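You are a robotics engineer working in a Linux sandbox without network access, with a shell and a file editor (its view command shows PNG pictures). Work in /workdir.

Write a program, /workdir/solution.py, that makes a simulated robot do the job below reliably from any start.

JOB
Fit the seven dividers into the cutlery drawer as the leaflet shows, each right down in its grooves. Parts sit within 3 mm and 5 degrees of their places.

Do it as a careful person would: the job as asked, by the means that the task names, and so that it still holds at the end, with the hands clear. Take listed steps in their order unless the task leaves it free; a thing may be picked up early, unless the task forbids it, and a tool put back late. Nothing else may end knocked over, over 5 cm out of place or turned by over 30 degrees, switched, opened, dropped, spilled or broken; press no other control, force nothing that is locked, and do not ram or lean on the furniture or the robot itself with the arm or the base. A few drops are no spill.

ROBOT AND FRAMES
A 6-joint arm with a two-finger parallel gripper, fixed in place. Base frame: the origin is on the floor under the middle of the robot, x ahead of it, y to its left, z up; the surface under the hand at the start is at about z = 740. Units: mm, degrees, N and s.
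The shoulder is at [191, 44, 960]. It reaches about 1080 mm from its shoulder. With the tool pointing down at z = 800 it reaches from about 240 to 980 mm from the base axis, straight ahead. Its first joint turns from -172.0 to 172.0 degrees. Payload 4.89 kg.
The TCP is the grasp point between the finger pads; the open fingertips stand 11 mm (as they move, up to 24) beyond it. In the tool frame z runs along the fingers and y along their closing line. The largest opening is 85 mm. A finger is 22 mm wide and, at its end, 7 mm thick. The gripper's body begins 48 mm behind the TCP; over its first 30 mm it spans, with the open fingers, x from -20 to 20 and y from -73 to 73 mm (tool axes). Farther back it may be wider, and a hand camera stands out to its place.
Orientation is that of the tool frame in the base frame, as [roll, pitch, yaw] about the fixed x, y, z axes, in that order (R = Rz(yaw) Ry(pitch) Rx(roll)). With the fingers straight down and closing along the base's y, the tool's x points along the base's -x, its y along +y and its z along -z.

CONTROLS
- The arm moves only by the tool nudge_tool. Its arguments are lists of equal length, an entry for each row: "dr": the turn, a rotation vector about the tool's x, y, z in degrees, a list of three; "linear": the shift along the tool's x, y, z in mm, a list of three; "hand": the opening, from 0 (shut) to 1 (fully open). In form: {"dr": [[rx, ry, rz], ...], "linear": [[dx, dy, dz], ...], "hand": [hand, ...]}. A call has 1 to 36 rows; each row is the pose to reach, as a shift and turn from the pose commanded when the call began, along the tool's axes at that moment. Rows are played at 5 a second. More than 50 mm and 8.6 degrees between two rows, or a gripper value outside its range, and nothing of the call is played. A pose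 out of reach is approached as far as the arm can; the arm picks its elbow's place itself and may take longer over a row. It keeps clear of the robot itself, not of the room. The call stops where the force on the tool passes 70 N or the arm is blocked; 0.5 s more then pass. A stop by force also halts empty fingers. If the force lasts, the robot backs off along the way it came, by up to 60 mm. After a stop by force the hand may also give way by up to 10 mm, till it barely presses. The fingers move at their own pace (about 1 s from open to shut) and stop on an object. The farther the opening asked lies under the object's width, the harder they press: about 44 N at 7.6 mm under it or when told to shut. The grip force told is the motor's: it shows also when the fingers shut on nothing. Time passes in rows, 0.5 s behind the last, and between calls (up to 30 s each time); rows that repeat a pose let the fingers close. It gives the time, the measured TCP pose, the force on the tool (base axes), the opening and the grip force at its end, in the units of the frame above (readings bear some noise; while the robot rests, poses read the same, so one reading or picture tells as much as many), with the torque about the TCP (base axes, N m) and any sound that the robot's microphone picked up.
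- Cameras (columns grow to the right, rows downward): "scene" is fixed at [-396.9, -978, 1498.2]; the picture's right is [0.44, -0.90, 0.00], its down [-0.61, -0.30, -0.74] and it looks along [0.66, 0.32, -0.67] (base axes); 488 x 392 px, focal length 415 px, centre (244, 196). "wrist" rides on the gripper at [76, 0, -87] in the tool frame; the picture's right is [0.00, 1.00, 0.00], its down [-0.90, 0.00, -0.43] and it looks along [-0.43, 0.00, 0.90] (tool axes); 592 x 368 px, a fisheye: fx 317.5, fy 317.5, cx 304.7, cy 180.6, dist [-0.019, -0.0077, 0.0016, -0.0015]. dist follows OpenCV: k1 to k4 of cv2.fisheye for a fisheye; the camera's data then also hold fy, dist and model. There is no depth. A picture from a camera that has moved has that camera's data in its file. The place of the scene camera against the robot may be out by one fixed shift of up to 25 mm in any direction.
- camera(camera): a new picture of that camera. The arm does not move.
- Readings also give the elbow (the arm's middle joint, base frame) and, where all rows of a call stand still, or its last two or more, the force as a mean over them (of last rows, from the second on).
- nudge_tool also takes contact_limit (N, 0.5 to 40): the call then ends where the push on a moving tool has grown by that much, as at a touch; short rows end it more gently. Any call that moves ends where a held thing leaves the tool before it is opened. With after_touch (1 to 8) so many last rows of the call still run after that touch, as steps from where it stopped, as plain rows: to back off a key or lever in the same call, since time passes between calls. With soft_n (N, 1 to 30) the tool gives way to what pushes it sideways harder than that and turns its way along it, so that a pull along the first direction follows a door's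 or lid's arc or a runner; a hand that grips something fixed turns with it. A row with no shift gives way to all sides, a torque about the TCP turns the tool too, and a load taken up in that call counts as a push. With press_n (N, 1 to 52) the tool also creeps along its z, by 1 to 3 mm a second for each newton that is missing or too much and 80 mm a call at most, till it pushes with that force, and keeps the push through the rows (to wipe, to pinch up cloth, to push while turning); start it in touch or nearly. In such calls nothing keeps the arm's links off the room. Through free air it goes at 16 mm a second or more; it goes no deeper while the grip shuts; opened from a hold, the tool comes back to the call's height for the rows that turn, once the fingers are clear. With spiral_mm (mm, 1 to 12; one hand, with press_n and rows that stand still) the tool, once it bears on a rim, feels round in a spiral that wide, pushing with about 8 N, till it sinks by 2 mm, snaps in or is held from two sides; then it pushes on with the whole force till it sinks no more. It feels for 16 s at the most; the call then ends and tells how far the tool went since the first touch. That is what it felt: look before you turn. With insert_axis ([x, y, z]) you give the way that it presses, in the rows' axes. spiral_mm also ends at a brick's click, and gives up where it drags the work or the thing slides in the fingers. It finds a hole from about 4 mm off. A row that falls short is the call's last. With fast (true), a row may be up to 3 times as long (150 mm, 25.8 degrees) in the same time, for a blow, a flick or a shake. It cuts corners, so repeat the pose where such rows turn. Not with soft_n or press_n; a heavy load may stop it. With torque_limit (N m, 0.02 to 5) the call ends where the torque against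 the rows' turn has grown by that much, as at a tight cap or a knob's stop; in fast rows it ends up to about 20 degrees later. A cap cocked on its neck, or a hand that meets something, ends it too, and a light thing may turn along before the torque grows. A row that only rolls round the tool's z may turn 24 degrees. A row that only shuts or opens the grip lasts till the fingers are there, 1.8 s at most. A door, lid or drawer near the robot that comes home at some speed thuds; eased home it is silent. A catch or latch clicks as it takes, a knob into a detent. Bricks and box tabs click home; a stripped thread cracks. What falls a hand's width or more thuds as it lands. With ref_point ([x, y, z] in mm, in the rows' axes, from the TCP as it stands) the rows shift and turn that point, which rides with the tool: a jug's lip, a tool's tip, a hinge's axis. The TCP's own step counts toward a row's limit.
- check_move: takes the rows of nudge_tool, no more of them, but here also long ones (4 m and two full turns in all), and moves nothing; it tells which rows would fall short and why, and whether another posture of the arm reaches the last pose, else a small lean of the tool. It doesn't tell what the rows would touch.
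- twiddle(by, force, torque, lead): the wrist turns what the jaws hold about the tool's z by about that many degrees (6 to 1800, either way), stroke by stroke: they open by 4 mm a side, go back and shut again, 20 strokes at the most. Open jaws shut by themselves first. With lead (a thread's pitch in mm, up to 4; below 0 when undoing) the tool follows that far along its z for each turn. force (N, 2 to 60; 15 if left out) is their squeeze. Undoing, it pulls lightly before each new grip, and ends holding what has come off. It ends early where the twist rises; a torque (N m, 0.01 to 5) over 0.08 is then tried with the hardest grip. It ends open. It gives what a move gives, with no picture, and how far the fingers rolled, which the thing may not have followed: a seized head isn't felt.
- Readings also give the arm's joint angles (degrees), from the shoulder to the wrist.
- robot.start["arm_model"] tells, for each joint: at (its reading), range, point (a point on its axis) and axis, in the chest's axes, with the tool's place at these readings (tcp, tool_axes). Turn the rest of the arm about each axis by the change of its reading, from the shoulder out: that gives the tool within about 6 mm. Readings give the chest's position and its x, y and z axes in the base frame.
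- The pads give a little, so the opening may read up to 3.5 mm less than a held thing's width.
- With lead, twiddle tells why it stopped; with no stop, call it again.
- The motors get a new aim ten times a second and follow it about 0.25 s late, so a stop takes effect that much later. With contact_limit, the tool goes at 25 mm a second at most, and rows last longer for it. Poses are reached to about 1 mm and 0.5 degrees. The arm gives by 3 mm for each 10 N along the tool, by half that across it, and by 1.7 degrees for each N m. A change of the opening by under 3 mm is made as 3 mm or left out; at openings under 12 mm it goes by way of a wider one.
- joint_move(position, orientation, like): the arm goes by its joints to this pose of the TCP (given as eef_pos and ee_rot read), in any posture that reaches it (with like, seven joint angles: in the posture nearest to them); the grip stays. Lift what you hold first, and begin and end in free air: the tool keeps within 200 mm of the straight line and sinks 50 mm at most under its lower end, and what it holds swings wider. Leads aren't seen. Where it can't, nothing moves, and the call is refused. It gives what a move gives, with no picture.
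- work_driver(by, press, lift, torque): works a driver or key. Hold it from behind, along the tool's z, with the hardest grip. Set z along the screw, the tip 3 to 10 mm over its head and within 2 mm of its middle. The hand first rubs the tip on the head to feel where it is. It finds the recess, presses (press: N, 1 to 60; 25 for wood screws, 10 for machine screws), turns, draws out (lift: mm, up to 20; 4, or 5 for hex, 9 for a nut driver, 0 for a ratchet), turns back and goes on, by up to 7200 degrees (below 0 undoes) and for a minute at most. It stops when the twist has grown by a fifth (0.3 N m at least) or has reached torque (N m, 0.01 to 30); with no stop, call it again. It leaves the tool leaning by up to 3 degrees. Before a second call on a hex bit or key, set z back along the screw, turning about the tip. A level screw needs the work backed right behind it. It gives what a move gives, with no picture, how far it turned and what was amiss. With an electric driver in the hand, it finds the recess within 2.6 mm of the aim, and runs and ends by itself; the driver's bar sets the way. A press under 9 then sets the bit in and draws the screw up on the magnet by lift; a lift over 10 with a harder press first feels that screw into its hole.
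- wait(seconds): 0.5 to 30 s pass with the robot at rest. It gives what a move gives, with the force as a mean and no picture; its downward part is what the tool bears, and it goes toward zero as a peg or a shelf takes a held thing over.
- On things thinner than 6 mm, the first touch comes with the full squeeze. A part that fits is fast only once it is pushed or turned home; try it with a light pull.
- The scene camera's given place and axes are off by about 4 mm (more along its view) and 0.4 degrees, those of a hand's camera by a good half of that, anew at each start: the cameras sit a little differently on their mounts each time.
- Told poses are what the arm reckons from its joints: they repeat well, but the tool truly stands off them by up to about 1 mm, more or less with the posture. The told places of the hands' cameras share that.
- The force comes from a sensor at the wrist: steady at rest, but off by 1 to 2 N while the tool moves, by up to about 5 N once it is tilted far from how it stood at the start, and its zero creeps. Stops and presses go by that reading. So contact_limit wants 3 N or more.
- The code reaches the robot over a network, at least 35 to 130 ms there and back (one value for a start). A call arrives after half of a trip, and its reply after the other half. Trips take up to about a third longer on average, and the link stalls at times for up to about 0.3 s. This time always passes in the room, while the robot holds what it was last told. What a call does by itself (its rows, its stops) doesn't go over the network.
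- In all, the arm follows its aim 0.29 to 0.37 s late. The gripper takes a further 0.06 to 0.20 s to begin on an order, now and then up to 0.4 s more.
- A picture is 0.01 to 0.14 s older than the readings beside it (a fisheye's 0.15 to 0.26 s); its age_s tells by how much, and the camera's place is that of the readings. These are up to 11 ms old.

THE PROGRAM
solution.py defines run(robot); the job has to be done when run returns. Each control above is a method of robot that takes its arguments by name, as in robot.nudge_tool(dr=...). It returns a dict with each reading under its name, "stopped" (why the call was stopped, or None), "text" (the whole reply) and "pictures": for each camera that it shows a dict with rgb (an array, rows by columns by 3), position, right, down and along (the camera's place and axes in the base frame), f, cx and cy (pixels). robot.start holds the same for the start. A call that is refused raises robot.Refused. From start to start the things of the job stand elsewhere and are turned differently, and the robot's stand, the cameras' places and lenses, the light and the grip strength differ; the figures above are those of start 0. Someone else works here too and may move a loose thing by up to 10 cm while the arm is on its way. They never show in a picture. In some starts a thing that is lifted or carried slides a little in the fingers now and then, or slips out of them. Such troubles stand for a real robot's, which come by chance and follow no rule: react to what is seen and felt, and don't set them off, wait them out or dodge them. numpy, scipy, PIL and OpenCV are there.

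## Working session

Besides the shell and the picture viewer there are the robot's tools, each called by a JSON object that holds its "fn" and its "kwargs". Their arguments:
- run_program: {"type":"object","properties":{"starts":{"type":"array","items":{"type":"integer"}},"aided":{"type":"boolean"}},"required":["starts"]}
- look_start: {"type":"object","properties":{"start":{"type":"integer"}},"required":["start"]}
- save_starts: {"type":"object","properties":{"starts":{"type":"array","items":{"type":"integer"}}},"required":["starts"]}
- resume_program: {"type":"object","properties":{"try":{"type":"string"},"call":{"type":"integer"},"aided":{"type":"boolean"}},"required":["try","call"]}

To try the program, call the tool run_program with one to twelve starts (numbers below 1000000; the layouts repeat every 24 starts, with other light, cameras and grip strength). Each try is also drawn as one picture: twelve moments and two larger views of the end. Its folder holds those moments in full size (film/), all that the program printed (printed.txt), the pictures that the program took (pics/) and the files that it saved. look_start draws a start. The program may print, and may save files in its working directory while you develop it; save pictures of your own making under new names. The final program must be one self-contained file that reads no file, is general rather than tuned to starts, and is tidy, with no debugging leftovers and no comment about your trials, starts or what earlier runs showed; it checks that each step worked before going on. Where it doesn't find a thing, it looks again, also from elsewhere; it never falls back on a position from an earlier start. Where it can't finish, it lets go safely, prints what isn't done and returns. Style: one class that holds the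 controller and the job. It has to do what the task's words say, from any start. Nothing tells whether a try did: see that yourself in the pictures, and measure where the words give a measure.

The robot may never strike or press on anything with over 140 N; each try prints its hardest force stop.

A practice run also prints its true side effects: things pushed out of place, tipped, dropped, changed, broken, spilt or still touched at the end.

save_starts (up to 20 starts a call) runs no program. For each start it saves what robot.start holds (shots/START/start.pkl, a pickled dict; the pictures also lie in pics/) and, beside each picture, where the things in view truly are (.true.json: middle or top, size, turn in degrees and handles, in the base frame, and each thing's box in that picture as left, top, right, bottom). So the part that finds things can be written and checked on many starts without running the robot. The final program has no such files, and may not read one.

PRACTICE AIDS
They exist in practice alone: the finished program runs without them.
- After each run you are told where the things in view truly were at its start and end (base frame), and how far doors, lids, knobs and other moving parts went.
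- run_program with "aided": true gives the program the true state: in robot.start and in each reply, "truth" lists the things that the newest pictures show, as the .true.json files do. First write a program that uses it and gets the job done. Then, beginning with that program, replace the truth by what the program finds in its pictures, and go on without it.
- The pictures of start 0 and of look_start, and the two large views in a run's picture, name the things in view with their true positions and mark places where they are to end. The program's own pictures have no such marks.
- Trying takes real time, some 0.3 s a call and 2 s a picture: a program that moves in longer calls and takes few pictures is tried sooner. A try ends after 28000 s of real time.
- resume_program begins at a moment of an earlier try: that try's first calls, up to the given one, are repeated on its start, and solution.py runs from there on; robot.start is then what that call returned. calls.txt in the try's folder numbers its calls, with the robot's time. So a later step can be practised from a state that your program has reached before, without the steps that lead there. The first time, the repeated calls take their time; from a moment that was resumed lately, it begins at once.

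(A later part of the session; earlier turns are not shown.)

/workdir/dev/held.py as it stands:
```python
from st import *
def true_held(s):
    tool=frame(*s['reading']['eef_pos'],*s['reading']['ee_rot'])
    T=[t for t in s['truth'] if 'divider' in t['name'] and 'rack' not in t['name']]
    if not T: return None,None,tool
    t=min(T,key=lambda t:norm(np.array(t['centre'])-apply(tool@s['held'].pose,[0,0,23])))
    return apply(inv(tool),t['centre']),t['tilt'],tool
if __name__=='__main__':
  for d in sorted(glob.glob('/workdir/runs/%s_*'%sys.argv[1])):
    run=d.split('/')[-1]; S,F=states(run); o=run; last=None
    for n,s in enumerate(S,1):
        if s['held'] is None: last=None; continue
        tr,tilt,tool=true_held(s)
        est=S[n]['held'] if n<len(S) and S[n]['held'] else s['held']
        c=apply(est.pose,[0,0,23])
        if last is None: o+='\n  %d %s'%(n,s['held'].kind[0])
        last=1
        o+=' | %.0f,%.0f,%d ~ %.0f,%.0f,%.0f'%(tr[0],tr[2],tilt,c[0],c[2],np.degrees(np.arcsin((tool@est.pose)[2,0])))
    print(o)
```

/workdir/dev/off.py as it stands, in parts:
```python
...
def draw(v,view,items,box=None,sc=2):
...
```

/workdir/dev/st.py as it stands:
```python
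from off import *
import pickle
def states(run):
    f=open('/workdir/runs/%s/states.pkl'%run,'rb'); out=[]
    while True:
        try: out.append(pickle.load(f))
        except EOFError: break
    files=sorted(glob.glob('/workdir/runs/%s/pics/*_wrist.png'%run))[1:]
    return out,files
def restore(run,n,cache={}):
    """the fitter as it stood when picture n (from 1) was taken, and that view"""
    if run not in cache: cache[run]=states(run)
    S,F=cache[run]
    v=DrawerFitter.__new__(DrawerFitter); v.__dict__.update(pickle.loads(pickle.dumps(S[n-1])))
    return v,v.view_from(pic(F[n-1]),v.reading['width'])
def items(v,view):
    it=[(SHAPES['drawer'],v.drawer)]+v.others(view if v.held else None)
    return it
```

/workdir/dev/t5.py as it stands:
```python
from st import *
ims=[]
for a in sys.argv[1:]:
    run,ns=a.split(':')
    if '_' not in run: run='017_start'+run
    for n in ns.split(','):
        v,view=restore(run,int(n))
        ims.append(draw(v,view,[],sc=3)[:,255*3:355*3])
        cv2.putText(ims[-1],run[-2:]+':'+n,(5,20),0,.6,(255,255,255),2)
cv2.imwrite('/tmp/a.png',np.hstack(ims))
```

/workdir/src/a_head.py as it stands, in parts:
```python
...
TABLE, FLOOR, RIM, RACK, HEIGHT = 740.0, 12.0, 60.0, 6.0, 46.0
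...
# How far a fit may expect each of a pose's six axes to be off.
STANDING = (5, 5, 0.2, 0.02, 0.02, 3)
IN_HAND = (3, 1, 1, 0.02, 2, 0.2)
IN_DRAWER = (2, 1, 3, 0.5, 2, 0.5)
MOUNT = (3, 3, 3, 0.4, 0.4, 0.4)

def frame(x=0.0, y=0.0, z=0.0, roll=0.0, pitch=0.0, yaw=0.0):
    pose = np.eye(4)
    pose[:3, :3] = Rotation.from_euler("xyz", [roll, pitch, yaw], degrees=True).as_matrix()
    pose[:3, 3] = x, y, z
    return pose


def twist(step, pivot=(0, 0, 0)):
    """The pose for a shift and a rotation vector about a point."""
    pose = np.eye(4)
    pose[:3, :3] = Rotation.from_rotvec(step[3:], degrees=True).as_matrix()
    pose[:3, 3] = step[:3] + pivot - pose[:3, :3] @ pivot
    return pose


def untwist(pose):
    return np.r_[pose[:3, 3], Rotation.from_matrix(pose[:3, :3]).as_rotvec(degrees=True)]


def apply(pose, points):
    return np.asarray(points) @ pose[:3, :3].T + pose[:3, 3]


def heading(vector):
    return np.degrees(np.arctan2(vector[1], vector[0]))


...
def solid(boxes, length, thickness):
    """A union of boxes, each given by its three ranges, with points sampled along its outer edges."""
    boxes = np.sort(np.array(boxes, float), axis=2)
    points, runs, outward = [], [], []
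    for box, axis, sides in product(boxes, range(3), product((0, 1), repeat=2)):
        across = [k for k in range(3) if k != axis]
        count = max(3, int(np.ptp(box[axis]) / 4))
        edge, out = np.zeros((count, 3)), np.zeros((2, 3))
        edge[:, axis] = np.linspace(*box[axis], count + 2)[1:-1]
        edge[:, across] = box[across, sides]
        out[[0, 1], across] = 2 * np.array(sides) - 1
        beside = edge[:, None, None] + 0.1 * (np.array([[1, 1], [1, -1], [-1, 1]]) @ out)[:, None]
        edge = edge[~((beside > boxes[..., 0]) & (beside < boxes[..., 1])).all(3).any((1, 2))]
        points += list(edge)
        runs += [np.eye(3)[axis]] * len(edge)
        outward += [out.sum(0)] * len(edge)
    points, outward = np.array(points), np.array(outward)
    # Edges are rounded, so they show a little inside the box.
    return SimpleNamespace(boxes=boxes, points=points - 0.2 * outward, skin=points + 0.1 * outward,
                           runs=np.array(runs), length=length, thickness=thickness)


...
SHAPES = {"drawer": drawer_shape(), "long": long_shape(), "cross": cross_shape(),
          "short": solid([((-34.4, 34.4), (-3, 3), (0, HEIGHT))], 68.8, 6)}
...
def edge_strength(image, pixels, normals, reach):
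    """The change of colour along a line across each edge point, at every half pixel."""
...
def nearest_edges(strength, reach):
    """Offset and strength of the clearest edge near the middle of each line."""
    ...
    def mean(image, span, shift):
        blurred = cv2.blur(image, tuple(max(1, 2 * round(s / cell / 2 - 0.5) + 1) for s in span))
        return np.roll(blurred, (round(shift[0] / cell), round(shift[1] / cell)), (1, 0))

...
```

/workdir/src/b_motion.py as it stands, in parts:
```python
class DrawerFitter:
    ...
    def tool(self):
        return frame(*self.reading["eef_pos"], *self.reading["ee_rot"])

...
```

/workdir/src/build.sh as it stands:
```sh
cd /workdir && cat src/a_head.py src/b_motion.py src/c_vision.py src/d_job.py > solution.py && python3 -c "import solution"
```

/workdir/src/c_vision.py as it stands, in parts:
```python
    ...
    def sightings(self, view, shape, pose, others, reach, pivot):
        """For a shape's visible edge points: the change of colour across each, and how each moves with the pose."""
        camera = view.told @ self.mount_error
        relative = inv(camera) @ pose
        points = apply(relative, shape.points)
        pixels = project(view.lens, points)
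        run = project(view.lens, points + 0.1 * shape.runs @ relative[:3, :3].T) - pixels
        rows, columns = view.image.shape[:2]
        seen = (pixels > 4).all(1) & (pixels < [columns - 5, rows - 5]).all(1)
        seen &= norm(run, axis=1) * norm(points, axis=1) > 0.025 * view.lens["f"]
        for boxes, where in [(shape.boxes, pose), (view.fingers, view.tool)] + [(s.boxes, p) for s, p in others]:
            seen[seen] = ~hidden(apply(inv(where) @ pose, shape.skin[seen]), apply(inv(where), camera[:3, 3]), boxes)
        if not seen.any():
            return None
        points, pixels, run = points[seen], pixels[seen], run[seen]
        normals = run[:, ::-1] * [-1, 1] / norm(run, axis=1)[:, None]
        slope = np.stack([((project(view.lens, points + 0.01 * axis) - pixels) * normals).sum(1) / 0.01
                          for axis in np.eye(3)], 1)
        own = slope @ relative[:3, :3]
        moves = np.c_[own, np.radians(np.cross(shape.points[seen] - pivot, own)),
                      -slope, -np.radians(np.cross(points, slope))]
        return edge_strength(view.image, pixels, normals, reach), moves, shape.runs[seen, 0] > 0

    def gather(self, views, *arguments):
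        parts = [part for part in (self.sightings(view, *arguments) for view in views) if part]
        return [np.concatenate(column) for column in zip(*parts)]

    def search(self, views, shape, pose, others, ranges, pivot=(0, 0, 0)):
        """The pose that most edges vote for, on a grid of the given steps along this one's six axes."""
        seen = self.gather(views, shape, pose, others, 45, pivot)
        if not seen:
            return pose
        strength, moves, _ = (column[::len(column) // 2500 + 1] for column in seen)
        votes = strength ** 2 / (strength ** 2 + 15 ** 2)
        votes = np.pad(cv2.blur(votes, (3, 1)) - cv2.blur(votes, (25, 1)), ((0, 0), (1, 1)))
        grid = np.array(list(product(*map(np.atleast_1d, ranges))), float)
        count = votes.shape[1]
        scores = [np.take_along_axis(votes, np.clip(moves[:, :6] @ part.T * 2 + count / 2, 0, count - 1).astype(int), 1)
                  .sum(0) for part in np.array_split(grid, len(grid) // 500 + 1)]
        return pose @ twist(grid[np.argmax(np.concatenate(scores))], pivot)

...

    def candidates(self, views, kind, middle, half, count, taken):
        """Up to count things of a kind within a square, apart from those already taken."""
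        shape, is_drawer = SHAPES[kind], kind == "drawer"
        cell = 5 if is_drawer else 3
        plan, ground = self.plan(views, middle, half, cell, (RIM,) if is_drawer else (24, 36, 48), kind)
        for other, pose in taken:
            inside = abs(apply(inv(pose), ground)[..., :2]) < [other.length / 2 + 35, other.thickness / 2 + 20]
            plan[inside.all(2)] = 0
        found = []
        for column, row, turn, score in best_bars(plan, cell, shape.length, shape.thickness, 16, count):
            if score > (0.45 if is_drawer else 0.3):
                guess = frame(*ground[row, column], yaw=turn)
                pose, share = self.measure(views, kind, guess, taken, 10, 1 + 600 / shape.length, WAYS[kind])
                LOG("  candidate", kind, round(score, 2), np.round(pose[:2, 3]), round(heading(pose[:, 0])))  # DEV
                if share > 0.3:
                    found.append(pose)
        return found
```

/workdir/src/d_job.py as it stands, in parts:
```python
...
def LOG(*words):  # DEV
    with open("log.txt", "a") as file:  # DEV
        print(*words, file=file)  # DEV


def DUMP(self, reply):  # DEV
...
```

View /tmp/a.png

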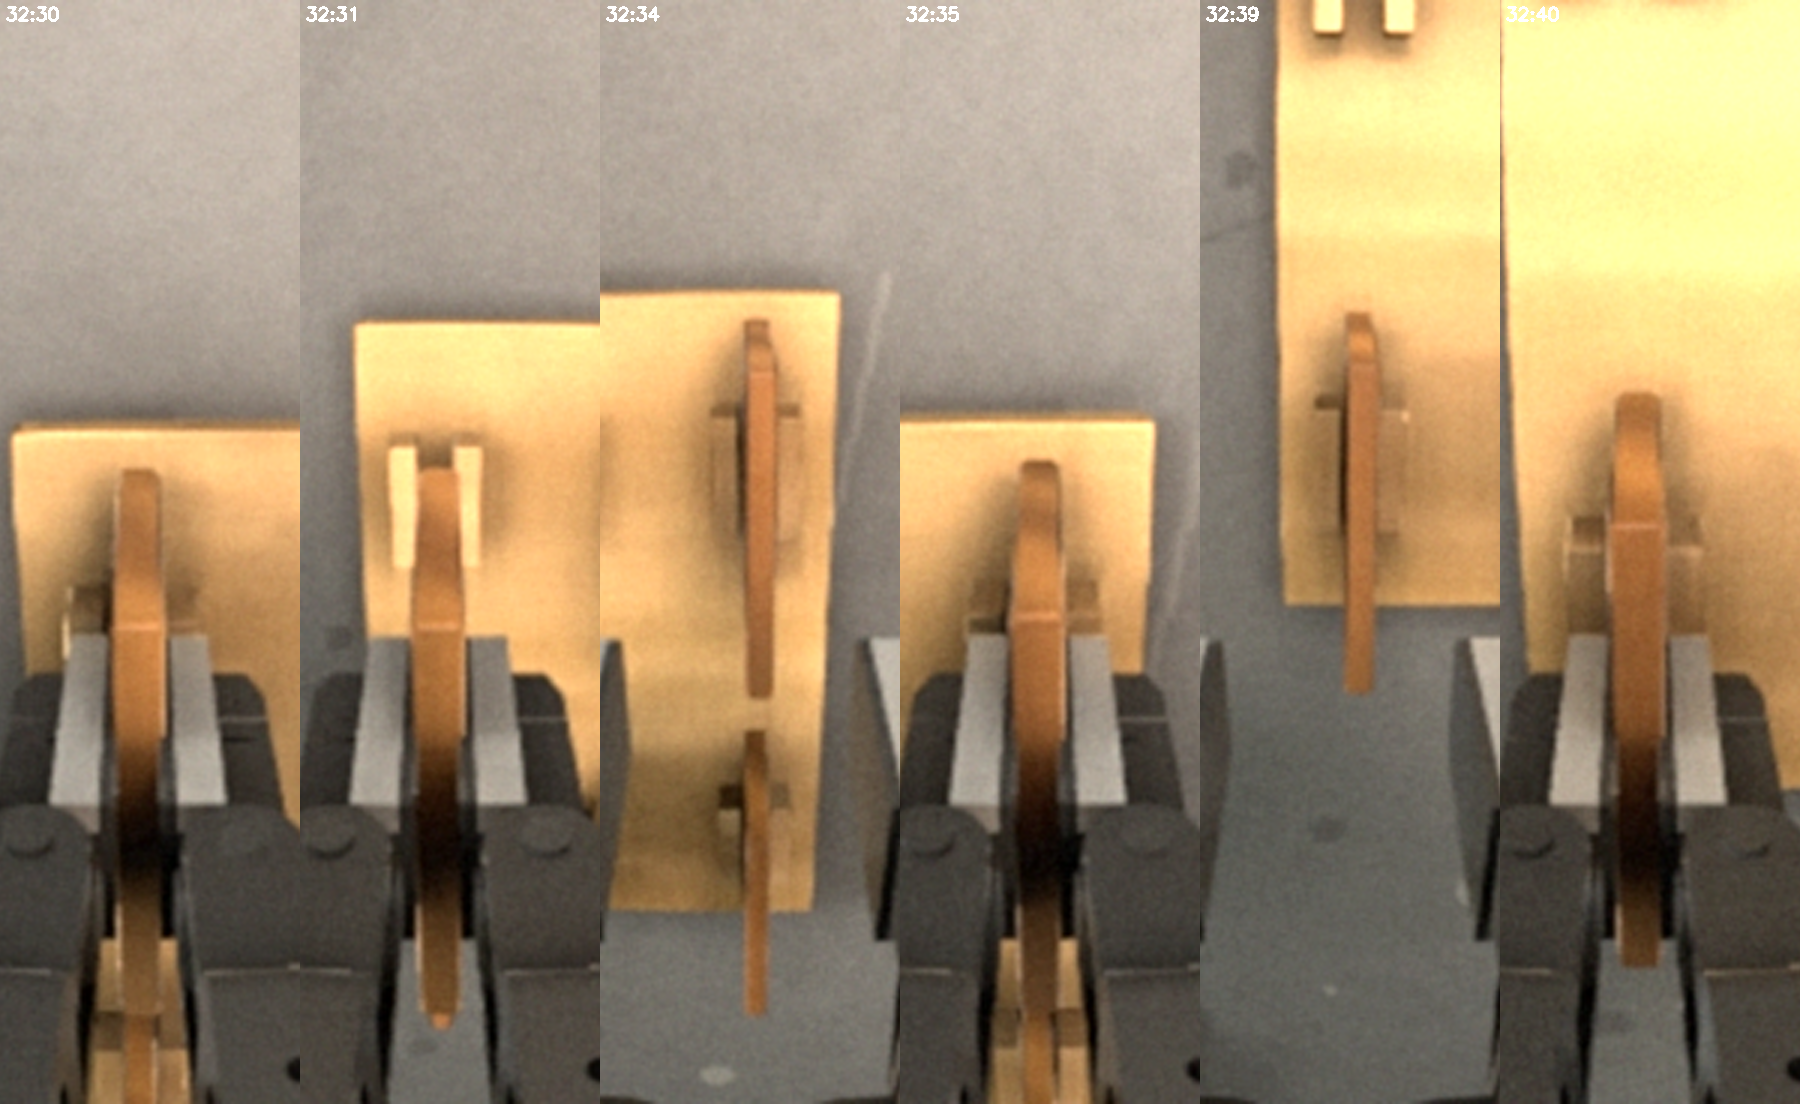

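```bash
cd /workdir/dev; cat > t6.py <<'E'
from st import *
# sensitivity of corner bearings to x, z, pitch
def sens(pts,name):
    J=[]
    for x,z in pts:
        def b(dx,dz,p):
            c,s=np.cos(np.radians(p)),np.sin(np.radians(p))
            X,Z=c*x+s*(z-8)+dx,-s*x+c*(z-8)+8+dz
            return 317.5*np.arctan2(76-X,Z+87)
        J.append([b(1,0,0)-b(0,0,0),b(0,1,0)-b(0,0,0),b(0,0,1)-b(0,0,0)])
    J=np.array(J); u,s,vt=np.linalg.svd(J); print(name,s,vt[-1],'sd for 0.3px',0.3*np.sqrt(np.diag(inv(J.T@J))))
sens([(34.4,43),(34.4,-3),(-34.4,-3)],'short')
sens([(76.4,-3),(83.6,-3),(16.4,-3),(23.6,-3),(-56.4,-3),(-63.6,-3)],'long')
sens([(76.4,-3),(16.4,-3),(23.6,-3),(-56.4,-3)],'long4')
sens([(37,43),(37,-3)]+[(-60,-3)],'cross')
ims=[]
for run,n in (('29',38),('29',39),('32',30),('32',26),('29',16),('28',23)):
    v,view=restore('017_start'+run,n)
    t=view.tint-v.cast
    a=cv2.resize(np.clip(t[...,0]*400,0,255).astype(np.uint8),None,fx=3,fy=3,interpolation=cv2.INTER_NEAREST)[:,265*3:345*3]
    v2,_=restore('017_start'+run,n+1)
    ims+=[np.dstack([a]*3),draw(v,view,[(SHAPES[v.held.kind],view.tool@v2.held.pose)],sc=3)[:,280*3:330*3]]
cv2.imwrite('/tmp/a.png',np.hstack(ims))
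E
python3 t6.py
```

```text
short [4.6  1.96 0.97] [ 0.5  -0.84  0.22] sd for 0.3px [0.16 0.27 0.16]
long [6.98 3.35 2.08] [-0.29  0.6  -0.75] sd for 0.3px [0.06 0.11 0.12]
long4 [5.97 2.35 1.51] [-0.41  0.53 -0.75] sd for 0.3px [0.09 0.14 0.17]
cross [4.47 2.48 0.9 ] [-0.45  0.84 -0.28] sd for 0.3px [0.16 0.28 0.15]
```

View /tmp/a.png

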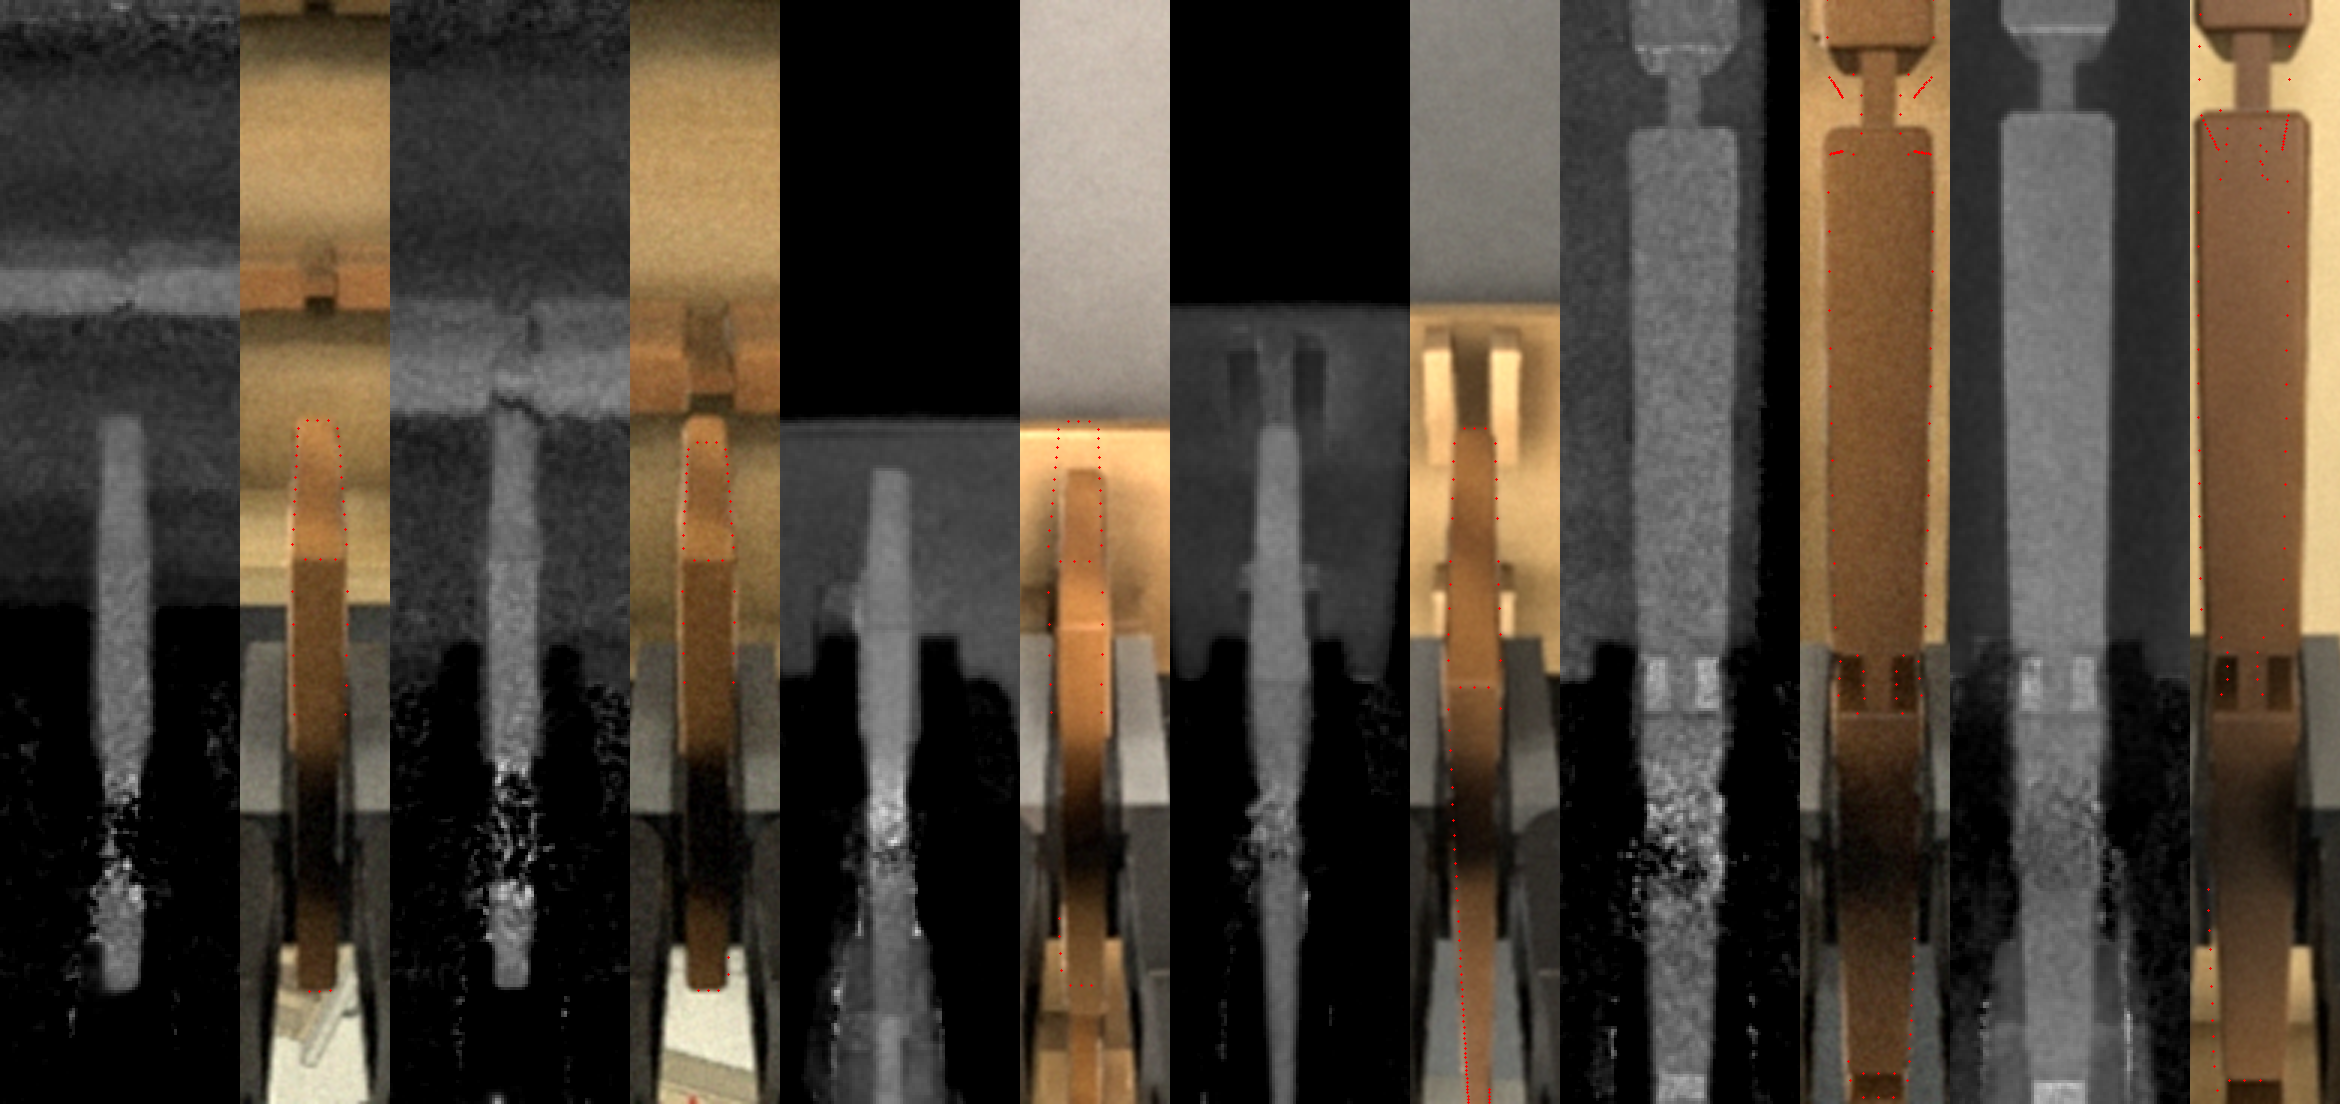

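```bash
cd /workdir
tail -12 runs/017_start31/calls.txt | cut -c1-200; grep STOP runs/017_start31/log.txt | cut -c1-700; grep -n "left the tool" runs/015_start24/calls.txt | cut -c1-300; cd dev; python3 - <<'E'
from st import *
S,F=states('017_start31'); print(len(S),len(F),F[-2:], [t for t in S[-1]['truth'] if 'short' in t['name']])
E
```

```text
171 307.1 s camera
172 309.6 s nudge_tool
173 309.7 s camera
174 312.6 s nudge_tool
175 312.6 s camera
176 315.8 s nudge_tool
177 315.8 s camera
178 320.3 s nudge_tool
179 321.6 s nudge_tool
180 321.7 s camera
181 329.1 s nudge_tool
182 329.1 s camera
STOP stopped in row 6: the held thing left the tool; the commanded pose is now the measured one rce: [0.28, 0.36, 0.07] | ft_torque: [-0.03, 0.07, 0.0] | width: 0.0 | grasp_force: 25.8 | joint angles: [-41.3, 20.8, 0.0, 108.9, 129.7, 90.0, 10.3] | elbow: [177.9, -94.1, 1357.0] | joints allow a turn about the tool's z of: [160.0, -180.0] | chest position: [-0.1, 0.2, 960.0] | chest axes: [[1.0, 0.0, 0.0], [0.0, 1.0, 0.0], [0.0, 0.0, 1.0]] | stopped in row 6: the held thing left the tool; the commanded pose is now the measured one
43 43 ['/workdir/runs/017_start31/pics/215_wrist.png', '/workdir/runs/017_start31/pics/217_wrist.png'] [{'name': 'short divider', 'centre': [590.0, -253.0, 753.0], 'size': [6.0, 69.0, 46.0], 'yaw': 32.0, 'tilt': 118, 'foot_top_z': [740.0, 767.0]}, {'name': 'short divider', 'centre': [633.0, -350.0, 769.0], 'size': [6.0, 69.0, 46.0], 'yaw': -142.0, 'tilt': 0, 'foot_top_z': [746.0, 792.0]}, {'name': 'short divider', 'centre': [407.0, -435.0, 775.0], 'size': [6.0, 69.0, 46.0], 'yaw': -135.0, 'tilt': 0, 'foot_top_z': [752.0, 798.0]}, {'name': 'short divider', 'centre': [590.0, -383.0, 769.0], 'size': [6.0, 69.0, 46.0], 'yaw': -142.0, 'tilt': 0, 'foot_top_z':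 [746.0, 792.0]}]
```

View /workdir/runs/017_start31/film.png

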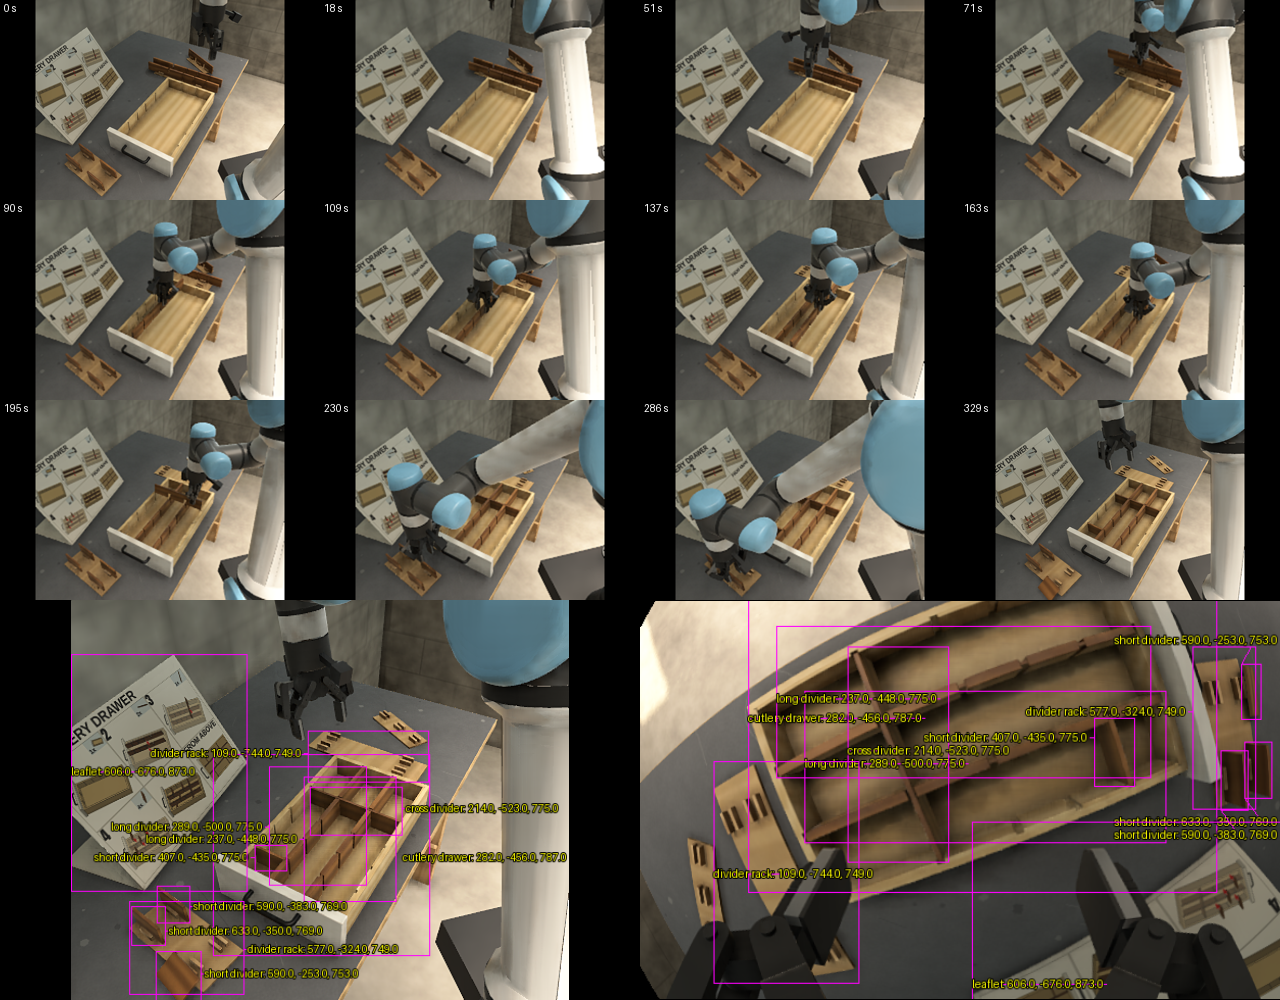

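```bash
cd /workdir && cp -r src src_v1 && python3 - <<'E'
p='src/a_head.py'; s=open(p).read()
s=s.replace("count = max(3, int(np.ptp(box[axis]) / 4))","count = int(max(np.ptp(box[axis]) / 4, np.clip(np.ptp(box[axis]) * 0.8, 3, 6)))")
s=s.replace("""        edge[:, axis] = np.linspace(*box[axis], count + 2)[1:-1]
""","""        edge[:, axis] = np.linspace(*box[axis], count + 2)[1:-1]
""")
s=s.replace("IN_HAND = (3, 1, 1, 0.02, 2, 0.2)\nIN_DRAWER = (2, 1, 3, 0.5, 2, 0.5)\n","GRIPPED = (3, 1, 0.5, 0.02, 0.2, 0.3)\nIN_HAND = (0.3, 1, 2, 0.02, 2, 0.3)\n")
open(p,'w').write(s)
p='src/c_vision.py'; s=open(p).read()
s=s.replace('''        return edge_strength(view.image, pixels, normals, reach), moves, shape.runs[seen, 0] > 0
''','''        return edge_strength(view.image, pixels, normals, reach), moves, abs(own[:, 1]) > abs(own[:, 0])
''')
a=s.index("    def search("); b=s.index("    def candidates(")
s=s[:a]+'''    def search(self, views, shape, pose, others, pivot=(0, 0, 0), **steps):
        """The pose that most edges vote for, on a grid of steps along the named axes of this one."""
        seen = self.gather(views, shape, pose, others, 55, pivot)
        if not seen:
            return pose
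        # A thin thing's flanks tell where it is sideways, and its ends and grooves tell the rest.
        use = seen[2] if "x" not in steps else ~seen[2] if "y" not in steps else slice(None, None, len(seen[2]) // 2500 + 1)
        strength, moves, _ = (column[use] for column in seen)
        if not len(moves):
            return pose
        votes = strength ** 2 / (strength ** 2 + 15 ** 2)
        votes = np.pad(cv2.blur(votes, (3, 1)) - cv2.blur(votes, (25, 1)), ((0, 0), (1, 1)))
        grid = np.array(list(product(*(np.atleast_1d(steps.get(axis, 0)) for axis in AXES))), float)
        count = votes.shape[1]
        scores = [np.take_along_axis(votes, np.clip(moves[:, :6] @ part.T * 2 + count / 2, 0, count - 1).astype(int), 1)
                  .sum(0) for part in np.array_split(grid, len(grid) // 500 + 1)]
        return pose @ twist(grid[np.argmax(np.concatenate(scores))], pivot)

    def fit(self, views, shape, pose, others, spread, pivot=(0, 0, 0), mount=(1e-6,) * 6, reaches=(3, 2, 1.5, 1.5)):
        """Draws a shape's edges onto the pictures'. Returns the pose and the shares found of flanks and of ends."""
        spread = np.r_[spread, mount]
        moved = np.zeros(12)
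        for reach in reaches:
            seen = self.gather(views, shape, pose, others, reach + 1, pivot)
            if not seen:
                return pose, np.zeros(2)
            strength, moves, flank = seen
            if shape.thickness < 20 and len(views) == 1:
                moves[np.ix_(flank, [0, 2, 4])] = 0
            offset, strength = nearest_edges(strength, reach)
            step = np.zeros(12)
            for _ in range(5):
                miss = offset - moves @ step
                weight = np.clip((strength - 4) / 30, 0, 1) / (1 + (3 * miss / reach) ** 2) ** 2
                step = np.linalg.solve(moves.T @ (moves * weight[:, None]) + np.diag(spread ** -2.0),
                                       moves.T @ (weight * offset) - moved / spread ** 2)
            moved += step
            pose = pose @ twist(step[:6], pivot)
            self.mount_error = self.mount_error @ twist(step[6:])
        found = (abs(miss) < 0.9) & (strength > 8)
        return pose, np.array([found[group].sum() / (group.sum() + 1) for group in (flank, ~flank)])

    def measure(self, views, kind, pose, others, shift, swing, ways=(0,)):
        """Fits a thing that stands within shift and swing of a pose, trying each of the ways round."""
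        shape, fits = SHAPES[kind], []
        for way in ways:
            start = frame(*pose[:3, 3], yaw=heading(pose[:, 0]) + way)
            along, across, turn = span(1.4 * shift, 25), span(shift, 21), span(swing, 13)
            if kind == "drawer" or len(views) > 1:
                start = self.search(views, shape, start, others, x=along, y=across, yaw=turn)
            else:
                start = self.search(views, shape, start, others, y=span(shift, 41), yaw=turn)
                start = self.search(views, shape, start, others, x=span(2 * shift, 81))
            found, shares = self.fit(views, shape, start, others, STANDING)
            fits.append((found, shares.mean()))
        LOG("  measure", kind, np.round([f[1] for f in fits], 2))  # DEV
        return max(fits, key=lambda fit: fit[1])

'''+s[b:]
s=s.replace("guess = frame(*ground[row, column], yaw=turn)","guess = frame(*ground[row, column] + [0, 0, 0 if is_drawer else RACK], yaw=turn)")
open(p,'w').write(s)
p='src/a_head.py'; s=open(p).read()
s=s.replace('''def apply(pose''','''def span(half, count):
    return np.linspace(-half, half, count)


def apply(pose''')
s=s.replace("STANDING = (5,","AXES = (\"x\", \"y\", \"z\", \"roll\", \"pitch\", \"yaw\")\nSTANDING = (5,")
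open(p,'w').write(s)
E
sh src/build.sh; cd dev; cat > t7.py <<'E'
from st import *
from held import true_held
def gripped(v,view,pose):
    shape=SHAPES[v.held.kind]; pivot=apply(inv(view.tool)@pose,[0,0,0])*0+apply(inv(inv(view.tool)@pose),[0,0,8])
    pose=v.search([view],shape,pose,[],y=span(3.5,29))
    pose=v.search([view],shape,pose,[],x=span(10,81))
    return v.fit([view],shape,pose,[],GRIPPED,pivot)
def later(v,view,pose):
    shape=SHAPES[v.held.kind]; pivot=apply(inv(inv(view.tool)@pose),[0,0,8])
    slid=v.search([view],shape,pose,[],pivot,x=0,z=np.arange(-16,3,0.33),pitch=span(12,73))
    return [v.fit([view],shape,p,[],IN_HAND,pivot) for p in (pose,slid)]
def show(view,pose):
    c=apply(inv(view.tool)@pose,[0,0,23]); return '%5.1f %4.1f %5.1f p%5.1f'%(*c,np.degrees(np.arcsin(pose[2,0])))
for d in sorted(glob.glob('/workdir/runs/%s*'%sys.argv[1])):
    run=d.split('/')[-1]; S,F=states(run); ref=None; print(run)
    for n,s in enumerate(S,1):
        if s['held'] is None: ref=None; continue
        v,view=restore(run,n); tr,tilt,tool=true_held(s)
        t='%3d %s true %5.1f %5.1f t%2d |'%(n,v.held.kind[0],tr[0],tr[2],tilt)
        if ref is None:
            p,sh=gripped(v,view,view.tool@v.held.pose); ref=inv(view.tool)@p; k=0
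            print(t,show(view,p),sh)
        else:
            k+=1
            if k>4: continue
            (a,sa),(b,sb)=later(v,view,view.tool@ref)
            print(t,show(view,a),sa,*(('|',show(view,b),sb) if abs(untwist(inv(a)@b)).max()>.5 else ()))
E
python3 t7.py 017_start28; python3 t7.py 017_start29;python3 t7.py 017_start31; python3 t7.py 017_start32; python3 t7.py 017_start33
```

```text
017_start28
 15 l true   7.9  19.8 t 0 |   8.2  1.7  19.6 p  0.0 [0.65 0.69]
 16 l true   8.1  19.6 t 0 |   8.5  1.6  19.5 p  0.3 [0.54 0.78]
 17 l true   8.0  19.7 t 0 |   8.5  1.5  19.5 p  0.5 [0.66 0.78]
 18 l true   7.6  19.6 t 0 |   8.4  1.6  19.6 p  0.1 [0.66 0.78]
 20 l true   8.6  20.0 t 0 |   9.4  1.3  19.9 p  0.0 [0.62 0.74]
 21 l true   8.8  20.0 t 0 |   9.3  1.4  20.0 p  0.2 [0.63 0.83]
 22 l true   9.1  19.7 t 0 |   9.3  1.6  20.0 p  0.1 [0.78 0.78]
 23 l true   8.5  19.4 t 0 |   9.3  1.5  20.1 p  0.1 [0.72 0.83]
 24 l true   8.4  20.5 t 7 |   9.4  1.5  19.8 p -7.1 [0.79 0.91]
017_start29
 15 l true  11.3  20.2 t 0 |   9.8  0.1  20.3 p -0.1 [0.76 0.78]
 16 l true  11.4  20.0 t 0 |   9.8 -0.2  20.4 p -0.1 [0.68 0.81]
 17 l true  10.1  20.1 t 1 |   9.8 -0.1  19.9 p -1.5 [0.65 0.56]
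 18 l true  10.0  20.7 t 1 |   9.9 -0.2  19.9 p -1.5 [0.65 0.67]
 19 l true  10.3  18.0 t 7 |   9.5  0.3  20.9 p -0.3 [0.32 0.32] |   9.8 -0.2  24.0 p -1.3 [0.35 0.42]
 26 l true  11.8  20.2 t 0 |  10.1  0.2  20.1 p -0.0 [0.82 0.67]
 27 l true  11.4  20.7 t 0 |  10.1 -0.2  20.3 p  0.1 [0.72 0.85]
 28 l true  10.3  19.6 t 0 |  10.2 -0.1  20.6 p  0.4 [0.69 0.84]
 29 l true  10.9  19.3 t 0 |  10.2 -0.1  20.1 p  0.1 [0.71 0.88]
 31 c true -68.6  19.9 t 0 | -70.1 -0.6  19.9 p  0.0 [0.76 0.89]
 32 c true -68.9  20.0 t 0 | -70.2 -0.2  19.3 p -0.3 [0.81 0.44] | -70.0 -0.3  19.1 p  0.6 [0.91 0.89]
 33 c true -69.0  19.9 t 0 | -70.2 -0.5  19.5 p  0.3 [0.84 0.78]
 34 c true -69.0  19.8 t 0 | -70.2 -0.5  19.7 p -0.3 [0.65 0.78] | -68.2 -0.0  33.4 p  6.7 [0.49 0.89]
 36 s true   1.7  20.2 t 0 |   0.7  0.1  20.2 p  0.1 [0.76 0.54]
 37 s true   1.9  20.6 t 0 |   0.8 -0.2  20.0 p  0.9 [0.8  0.85]
 38 s true   1.7  20.7 t 1 |   0.7  0.1  20.3 p -0.2 [0.82 0.85]
 39 s true   1.9  20.9 t 0 |   0.7  0.2  20.2 p  0.5 [0.7  0.92]
 40 s true   1.1  19.7 t 8 |   0.8  0.1  20.7 p  3.6 [0.73 0.85] |   2.0  0.1  17.9 p  9.2 [0.67 0.77]
017_start31
 15 l true   9.7  20.1 t 0 |  10.3 -0.1  20.1 p  0.0 [0.82 0.84]
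 16 l true   9.9  19.9 t 0 |  10.3 -0.1  20.1 p  0.1 [0.76 0.84]
 17 l true   9.6  26.2 t 0 |  10.0 -0.1  21.6 p  0.8 [0.45 0.52] |   9.6 -0.1  24.1 p  3.4 [0.67 0.72]
 18 l true  10.0  26.0 t 3 |  10.0 -0.1  21.5 p -2.3 [0.54 0.48] |  10.0 -0.3  26.1 p -2.7 [0.63 0.81]
 20 l true   9.3  19.6 t 0 |  10.6 -0.3  19.6 p  0.0 [0.66 0.72]
 21 l true   9.4  19.3 t 0 |  10.6 -0.1  19.6 p  0.1 [0.76 0.72]
 22 l true   9.3  19.6 t 0 |  10.6 -0.3  19.6 p  0.1 [0.66 0.76]
 23 l true   9.7  19.4 t 0 |  10.6 -0.3  19.6 p  0.4 [0.67 0.72]
 25 c true -70.0  20.3 t 0 | -69.0 -0.1  20.3 p  0.1 [0.79 0.89]
 26 c true -69.8  20.0 t 0 | -69.0  0.1  20.3 p  0.0 [0.83 0.78] | -68.4 -0.2  24.4 p  2.6 [0.71 0.89]
 27 c true -69.3  19.8 t 1 | -68.9  0.1  20.5 p -0.3 [0.81 0.89] | -68.8  0.2  20.3 p  0.2 [0.85 0.89]
 28 c true -69.8  19.7 t 1 | -68.9  0.1  20.5 p -0.1 [0.77 0.89] | -66.6 -0.1  36.8 p  7.0 [0.62 0.78]
 30 s true   0.2  20.3 t 0 |   0.6  0.0  20.2 p  0.0 [0.78 0.92]
 31 s true  -0.3  20.7 t 0 |   0.7 -0.3  20.0 p -0.2 [0.77 0.92] |   0.8 -0.3  19.4 p  0.8 [0.74 0.92]
 32 s true  -0.0  20.1 t 1 |   0.7 -0.2  19.7 p -0.1 [0.86 0.92]
 33 s true   0.5  20.4 t 1 |   0.7 -0.1  19.7 p  0.1 [0.89 0.92]
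 35 s true  -0.3  20.3 t 0 |  -0.3 -0.2  20.4 p  0.1 [0.78 0.54]
017_start32
 15 l true   8.7  20.2 t 0 |   9.4  0.9  20.3 p -0.1 [0.66 0.65]
 16 l true   8.7  20.6 t 0 |   9.5  1.2  19.9 p -0.4 [0.79 0.73]
 17 l true   9.0  20.1 t 0 |   9.6  1.1  19.8 p -0.5 [0.7  0.58] |   9.4  1.2  20.7 p  0.3 [0.75 0.77]
 18 l true   9.3  20.5 t 0 |   9.5  1.1  19.9 p -0.4 [0.71 0.59]
 20 l true   8.5  20.3 t 0 |   9.4  1.3  20.3 p -0.1 [0.66 0.69]
 21 l true   8.8  20.8 t 0 |   9.3  1.2  20.8 p  0.3 [0.79 0.78]
 22 l true   9.5  20.2 t 0 |   9.3  1.1  20.7 p  0.5 [0.75 0.78]
 23 l true   9.2  20.0 t 0 |   9.3  1.2  20.6 p  0.5 [0.69 0.85]
 25 c true -73.1  40.0 t 0 | -73.6  1.1  40.1 p  0.1 [0.73 0.78]
 26 c true -73.4  40.5 t 0 | -73.2  1.3  41.0 p  0.7 [0.82 0.78]
 27 c true -73.4  40.1 t 2 | -73.3  1.4  40.8 p -1.9 [0.85 0.78] | -67.1  0.8  54.9 p  5.6 [0.53 0.62]
 28 c true -73.5  39.7 t 2 | -73.6  0.5  40.2 p -2.2 [0.71 0.89]
 30 s true  -8.4  21.0 t 0 |  -7.8  1.2  21.0 p  0.0 [0.9  0.92]
 31 s true  -7.7  21.1 t 0 |  -7.7  1.2  20.5 p  0.8 [0.88 0.92]
 32 s true  -8.3  20.4 t 1 |  -7.7  1.0  20.7 p -0.0 [0.64 0.92]
 33 s true  -8.5  21.3 t 1 |  -7.7  1.1  20.5 p -0.1 [0.86 0.92]
 35 s true  -6.7  20.4 t 0 |  -6.9  1.2  20.4 p  0.1 [0.83 0.62]
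 36 s true  -6.8  20.1 t 0 |  -6.9  1.2  20.7 p  0.4 [0.79 0.85]
 37 s true  -7.4  20.3 t 0 |  -6.8  1.1  20.8 p  0.0 [0.86 0.92]
 38 s true  -6.8  19.7 t 0 |  -6.9  1.1  20.8 p -0.1 [0.69 0.85]
 40 s true   3.1  20.8 t 0 |   4.0  1.3  20.8 p  0.0 [0.8  0.92]
 41 s true   3.4  20.8 t 0 |   4.0  1.2  20.8 p -0.1 [0.82 0.92] |   4.2  1.2  20.3 p  0.9 [0.84 0.92]
 42 s true   3.6  20.5 t 0 |   4.2  1.2  20.3 p  0.6 [0.82 0.67]
 43 s true   3.2  21.0 t 1 |   4.2  1.2  20.3 p  0.1 [0.87 0.92]
 45 s true   3.9  20.6 t 0 |   4.4  1.2  20.5 p  0.0 [0.78 0.92]
 46 s true   3.5  21.2 t 0 |   4.5  1.2  20.5 p  0.1 [0.89 0.83] |   4.6  1.2  20.1 p  1.0 [0.87 0.92]
 47 s true   3.9  21.1 t 1 |   4.5  1.2  20.3 p -0.3 [0.8  0.83]
 48 s true   3.4  20.7 t 1 |   4.5  1.3  20.3 p -0.3 [0.89 0.5 ] |   4.6  1.3  19.8 p  0.0 [0.89 0.75]
017_start33
 15 l true  10.2  21.5 t 0 |  10.1  0.4  21.5 p -0.1 [0.79 0.77]
 16 l true  10.2  21.6 t 0 |  10.1  0.2  21.6 p  0.1 [0.82 0.9 ]
 17 l true  10.7  24.5 t 1 |  10.0  0.2  23.1 p  1.2 [0.77 0.61] |  10.2  0.2  23.6 p  0.3 [0.74 0.9 ]
 18 l true  11.2  24.7 t 1 |  10.0  0.2  23.0 p  1.4 [0.83 0.58] |  10.3  0.2  23.5 p  0.3 [0.78 0.87]
 19 l true  10.2  24.6 t 3 |  10.3  0.4  21.2 p  0.4 [0.55 0.48] |   9.7  0.2  25.1 p  3.3 [0.81 0.45]
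```

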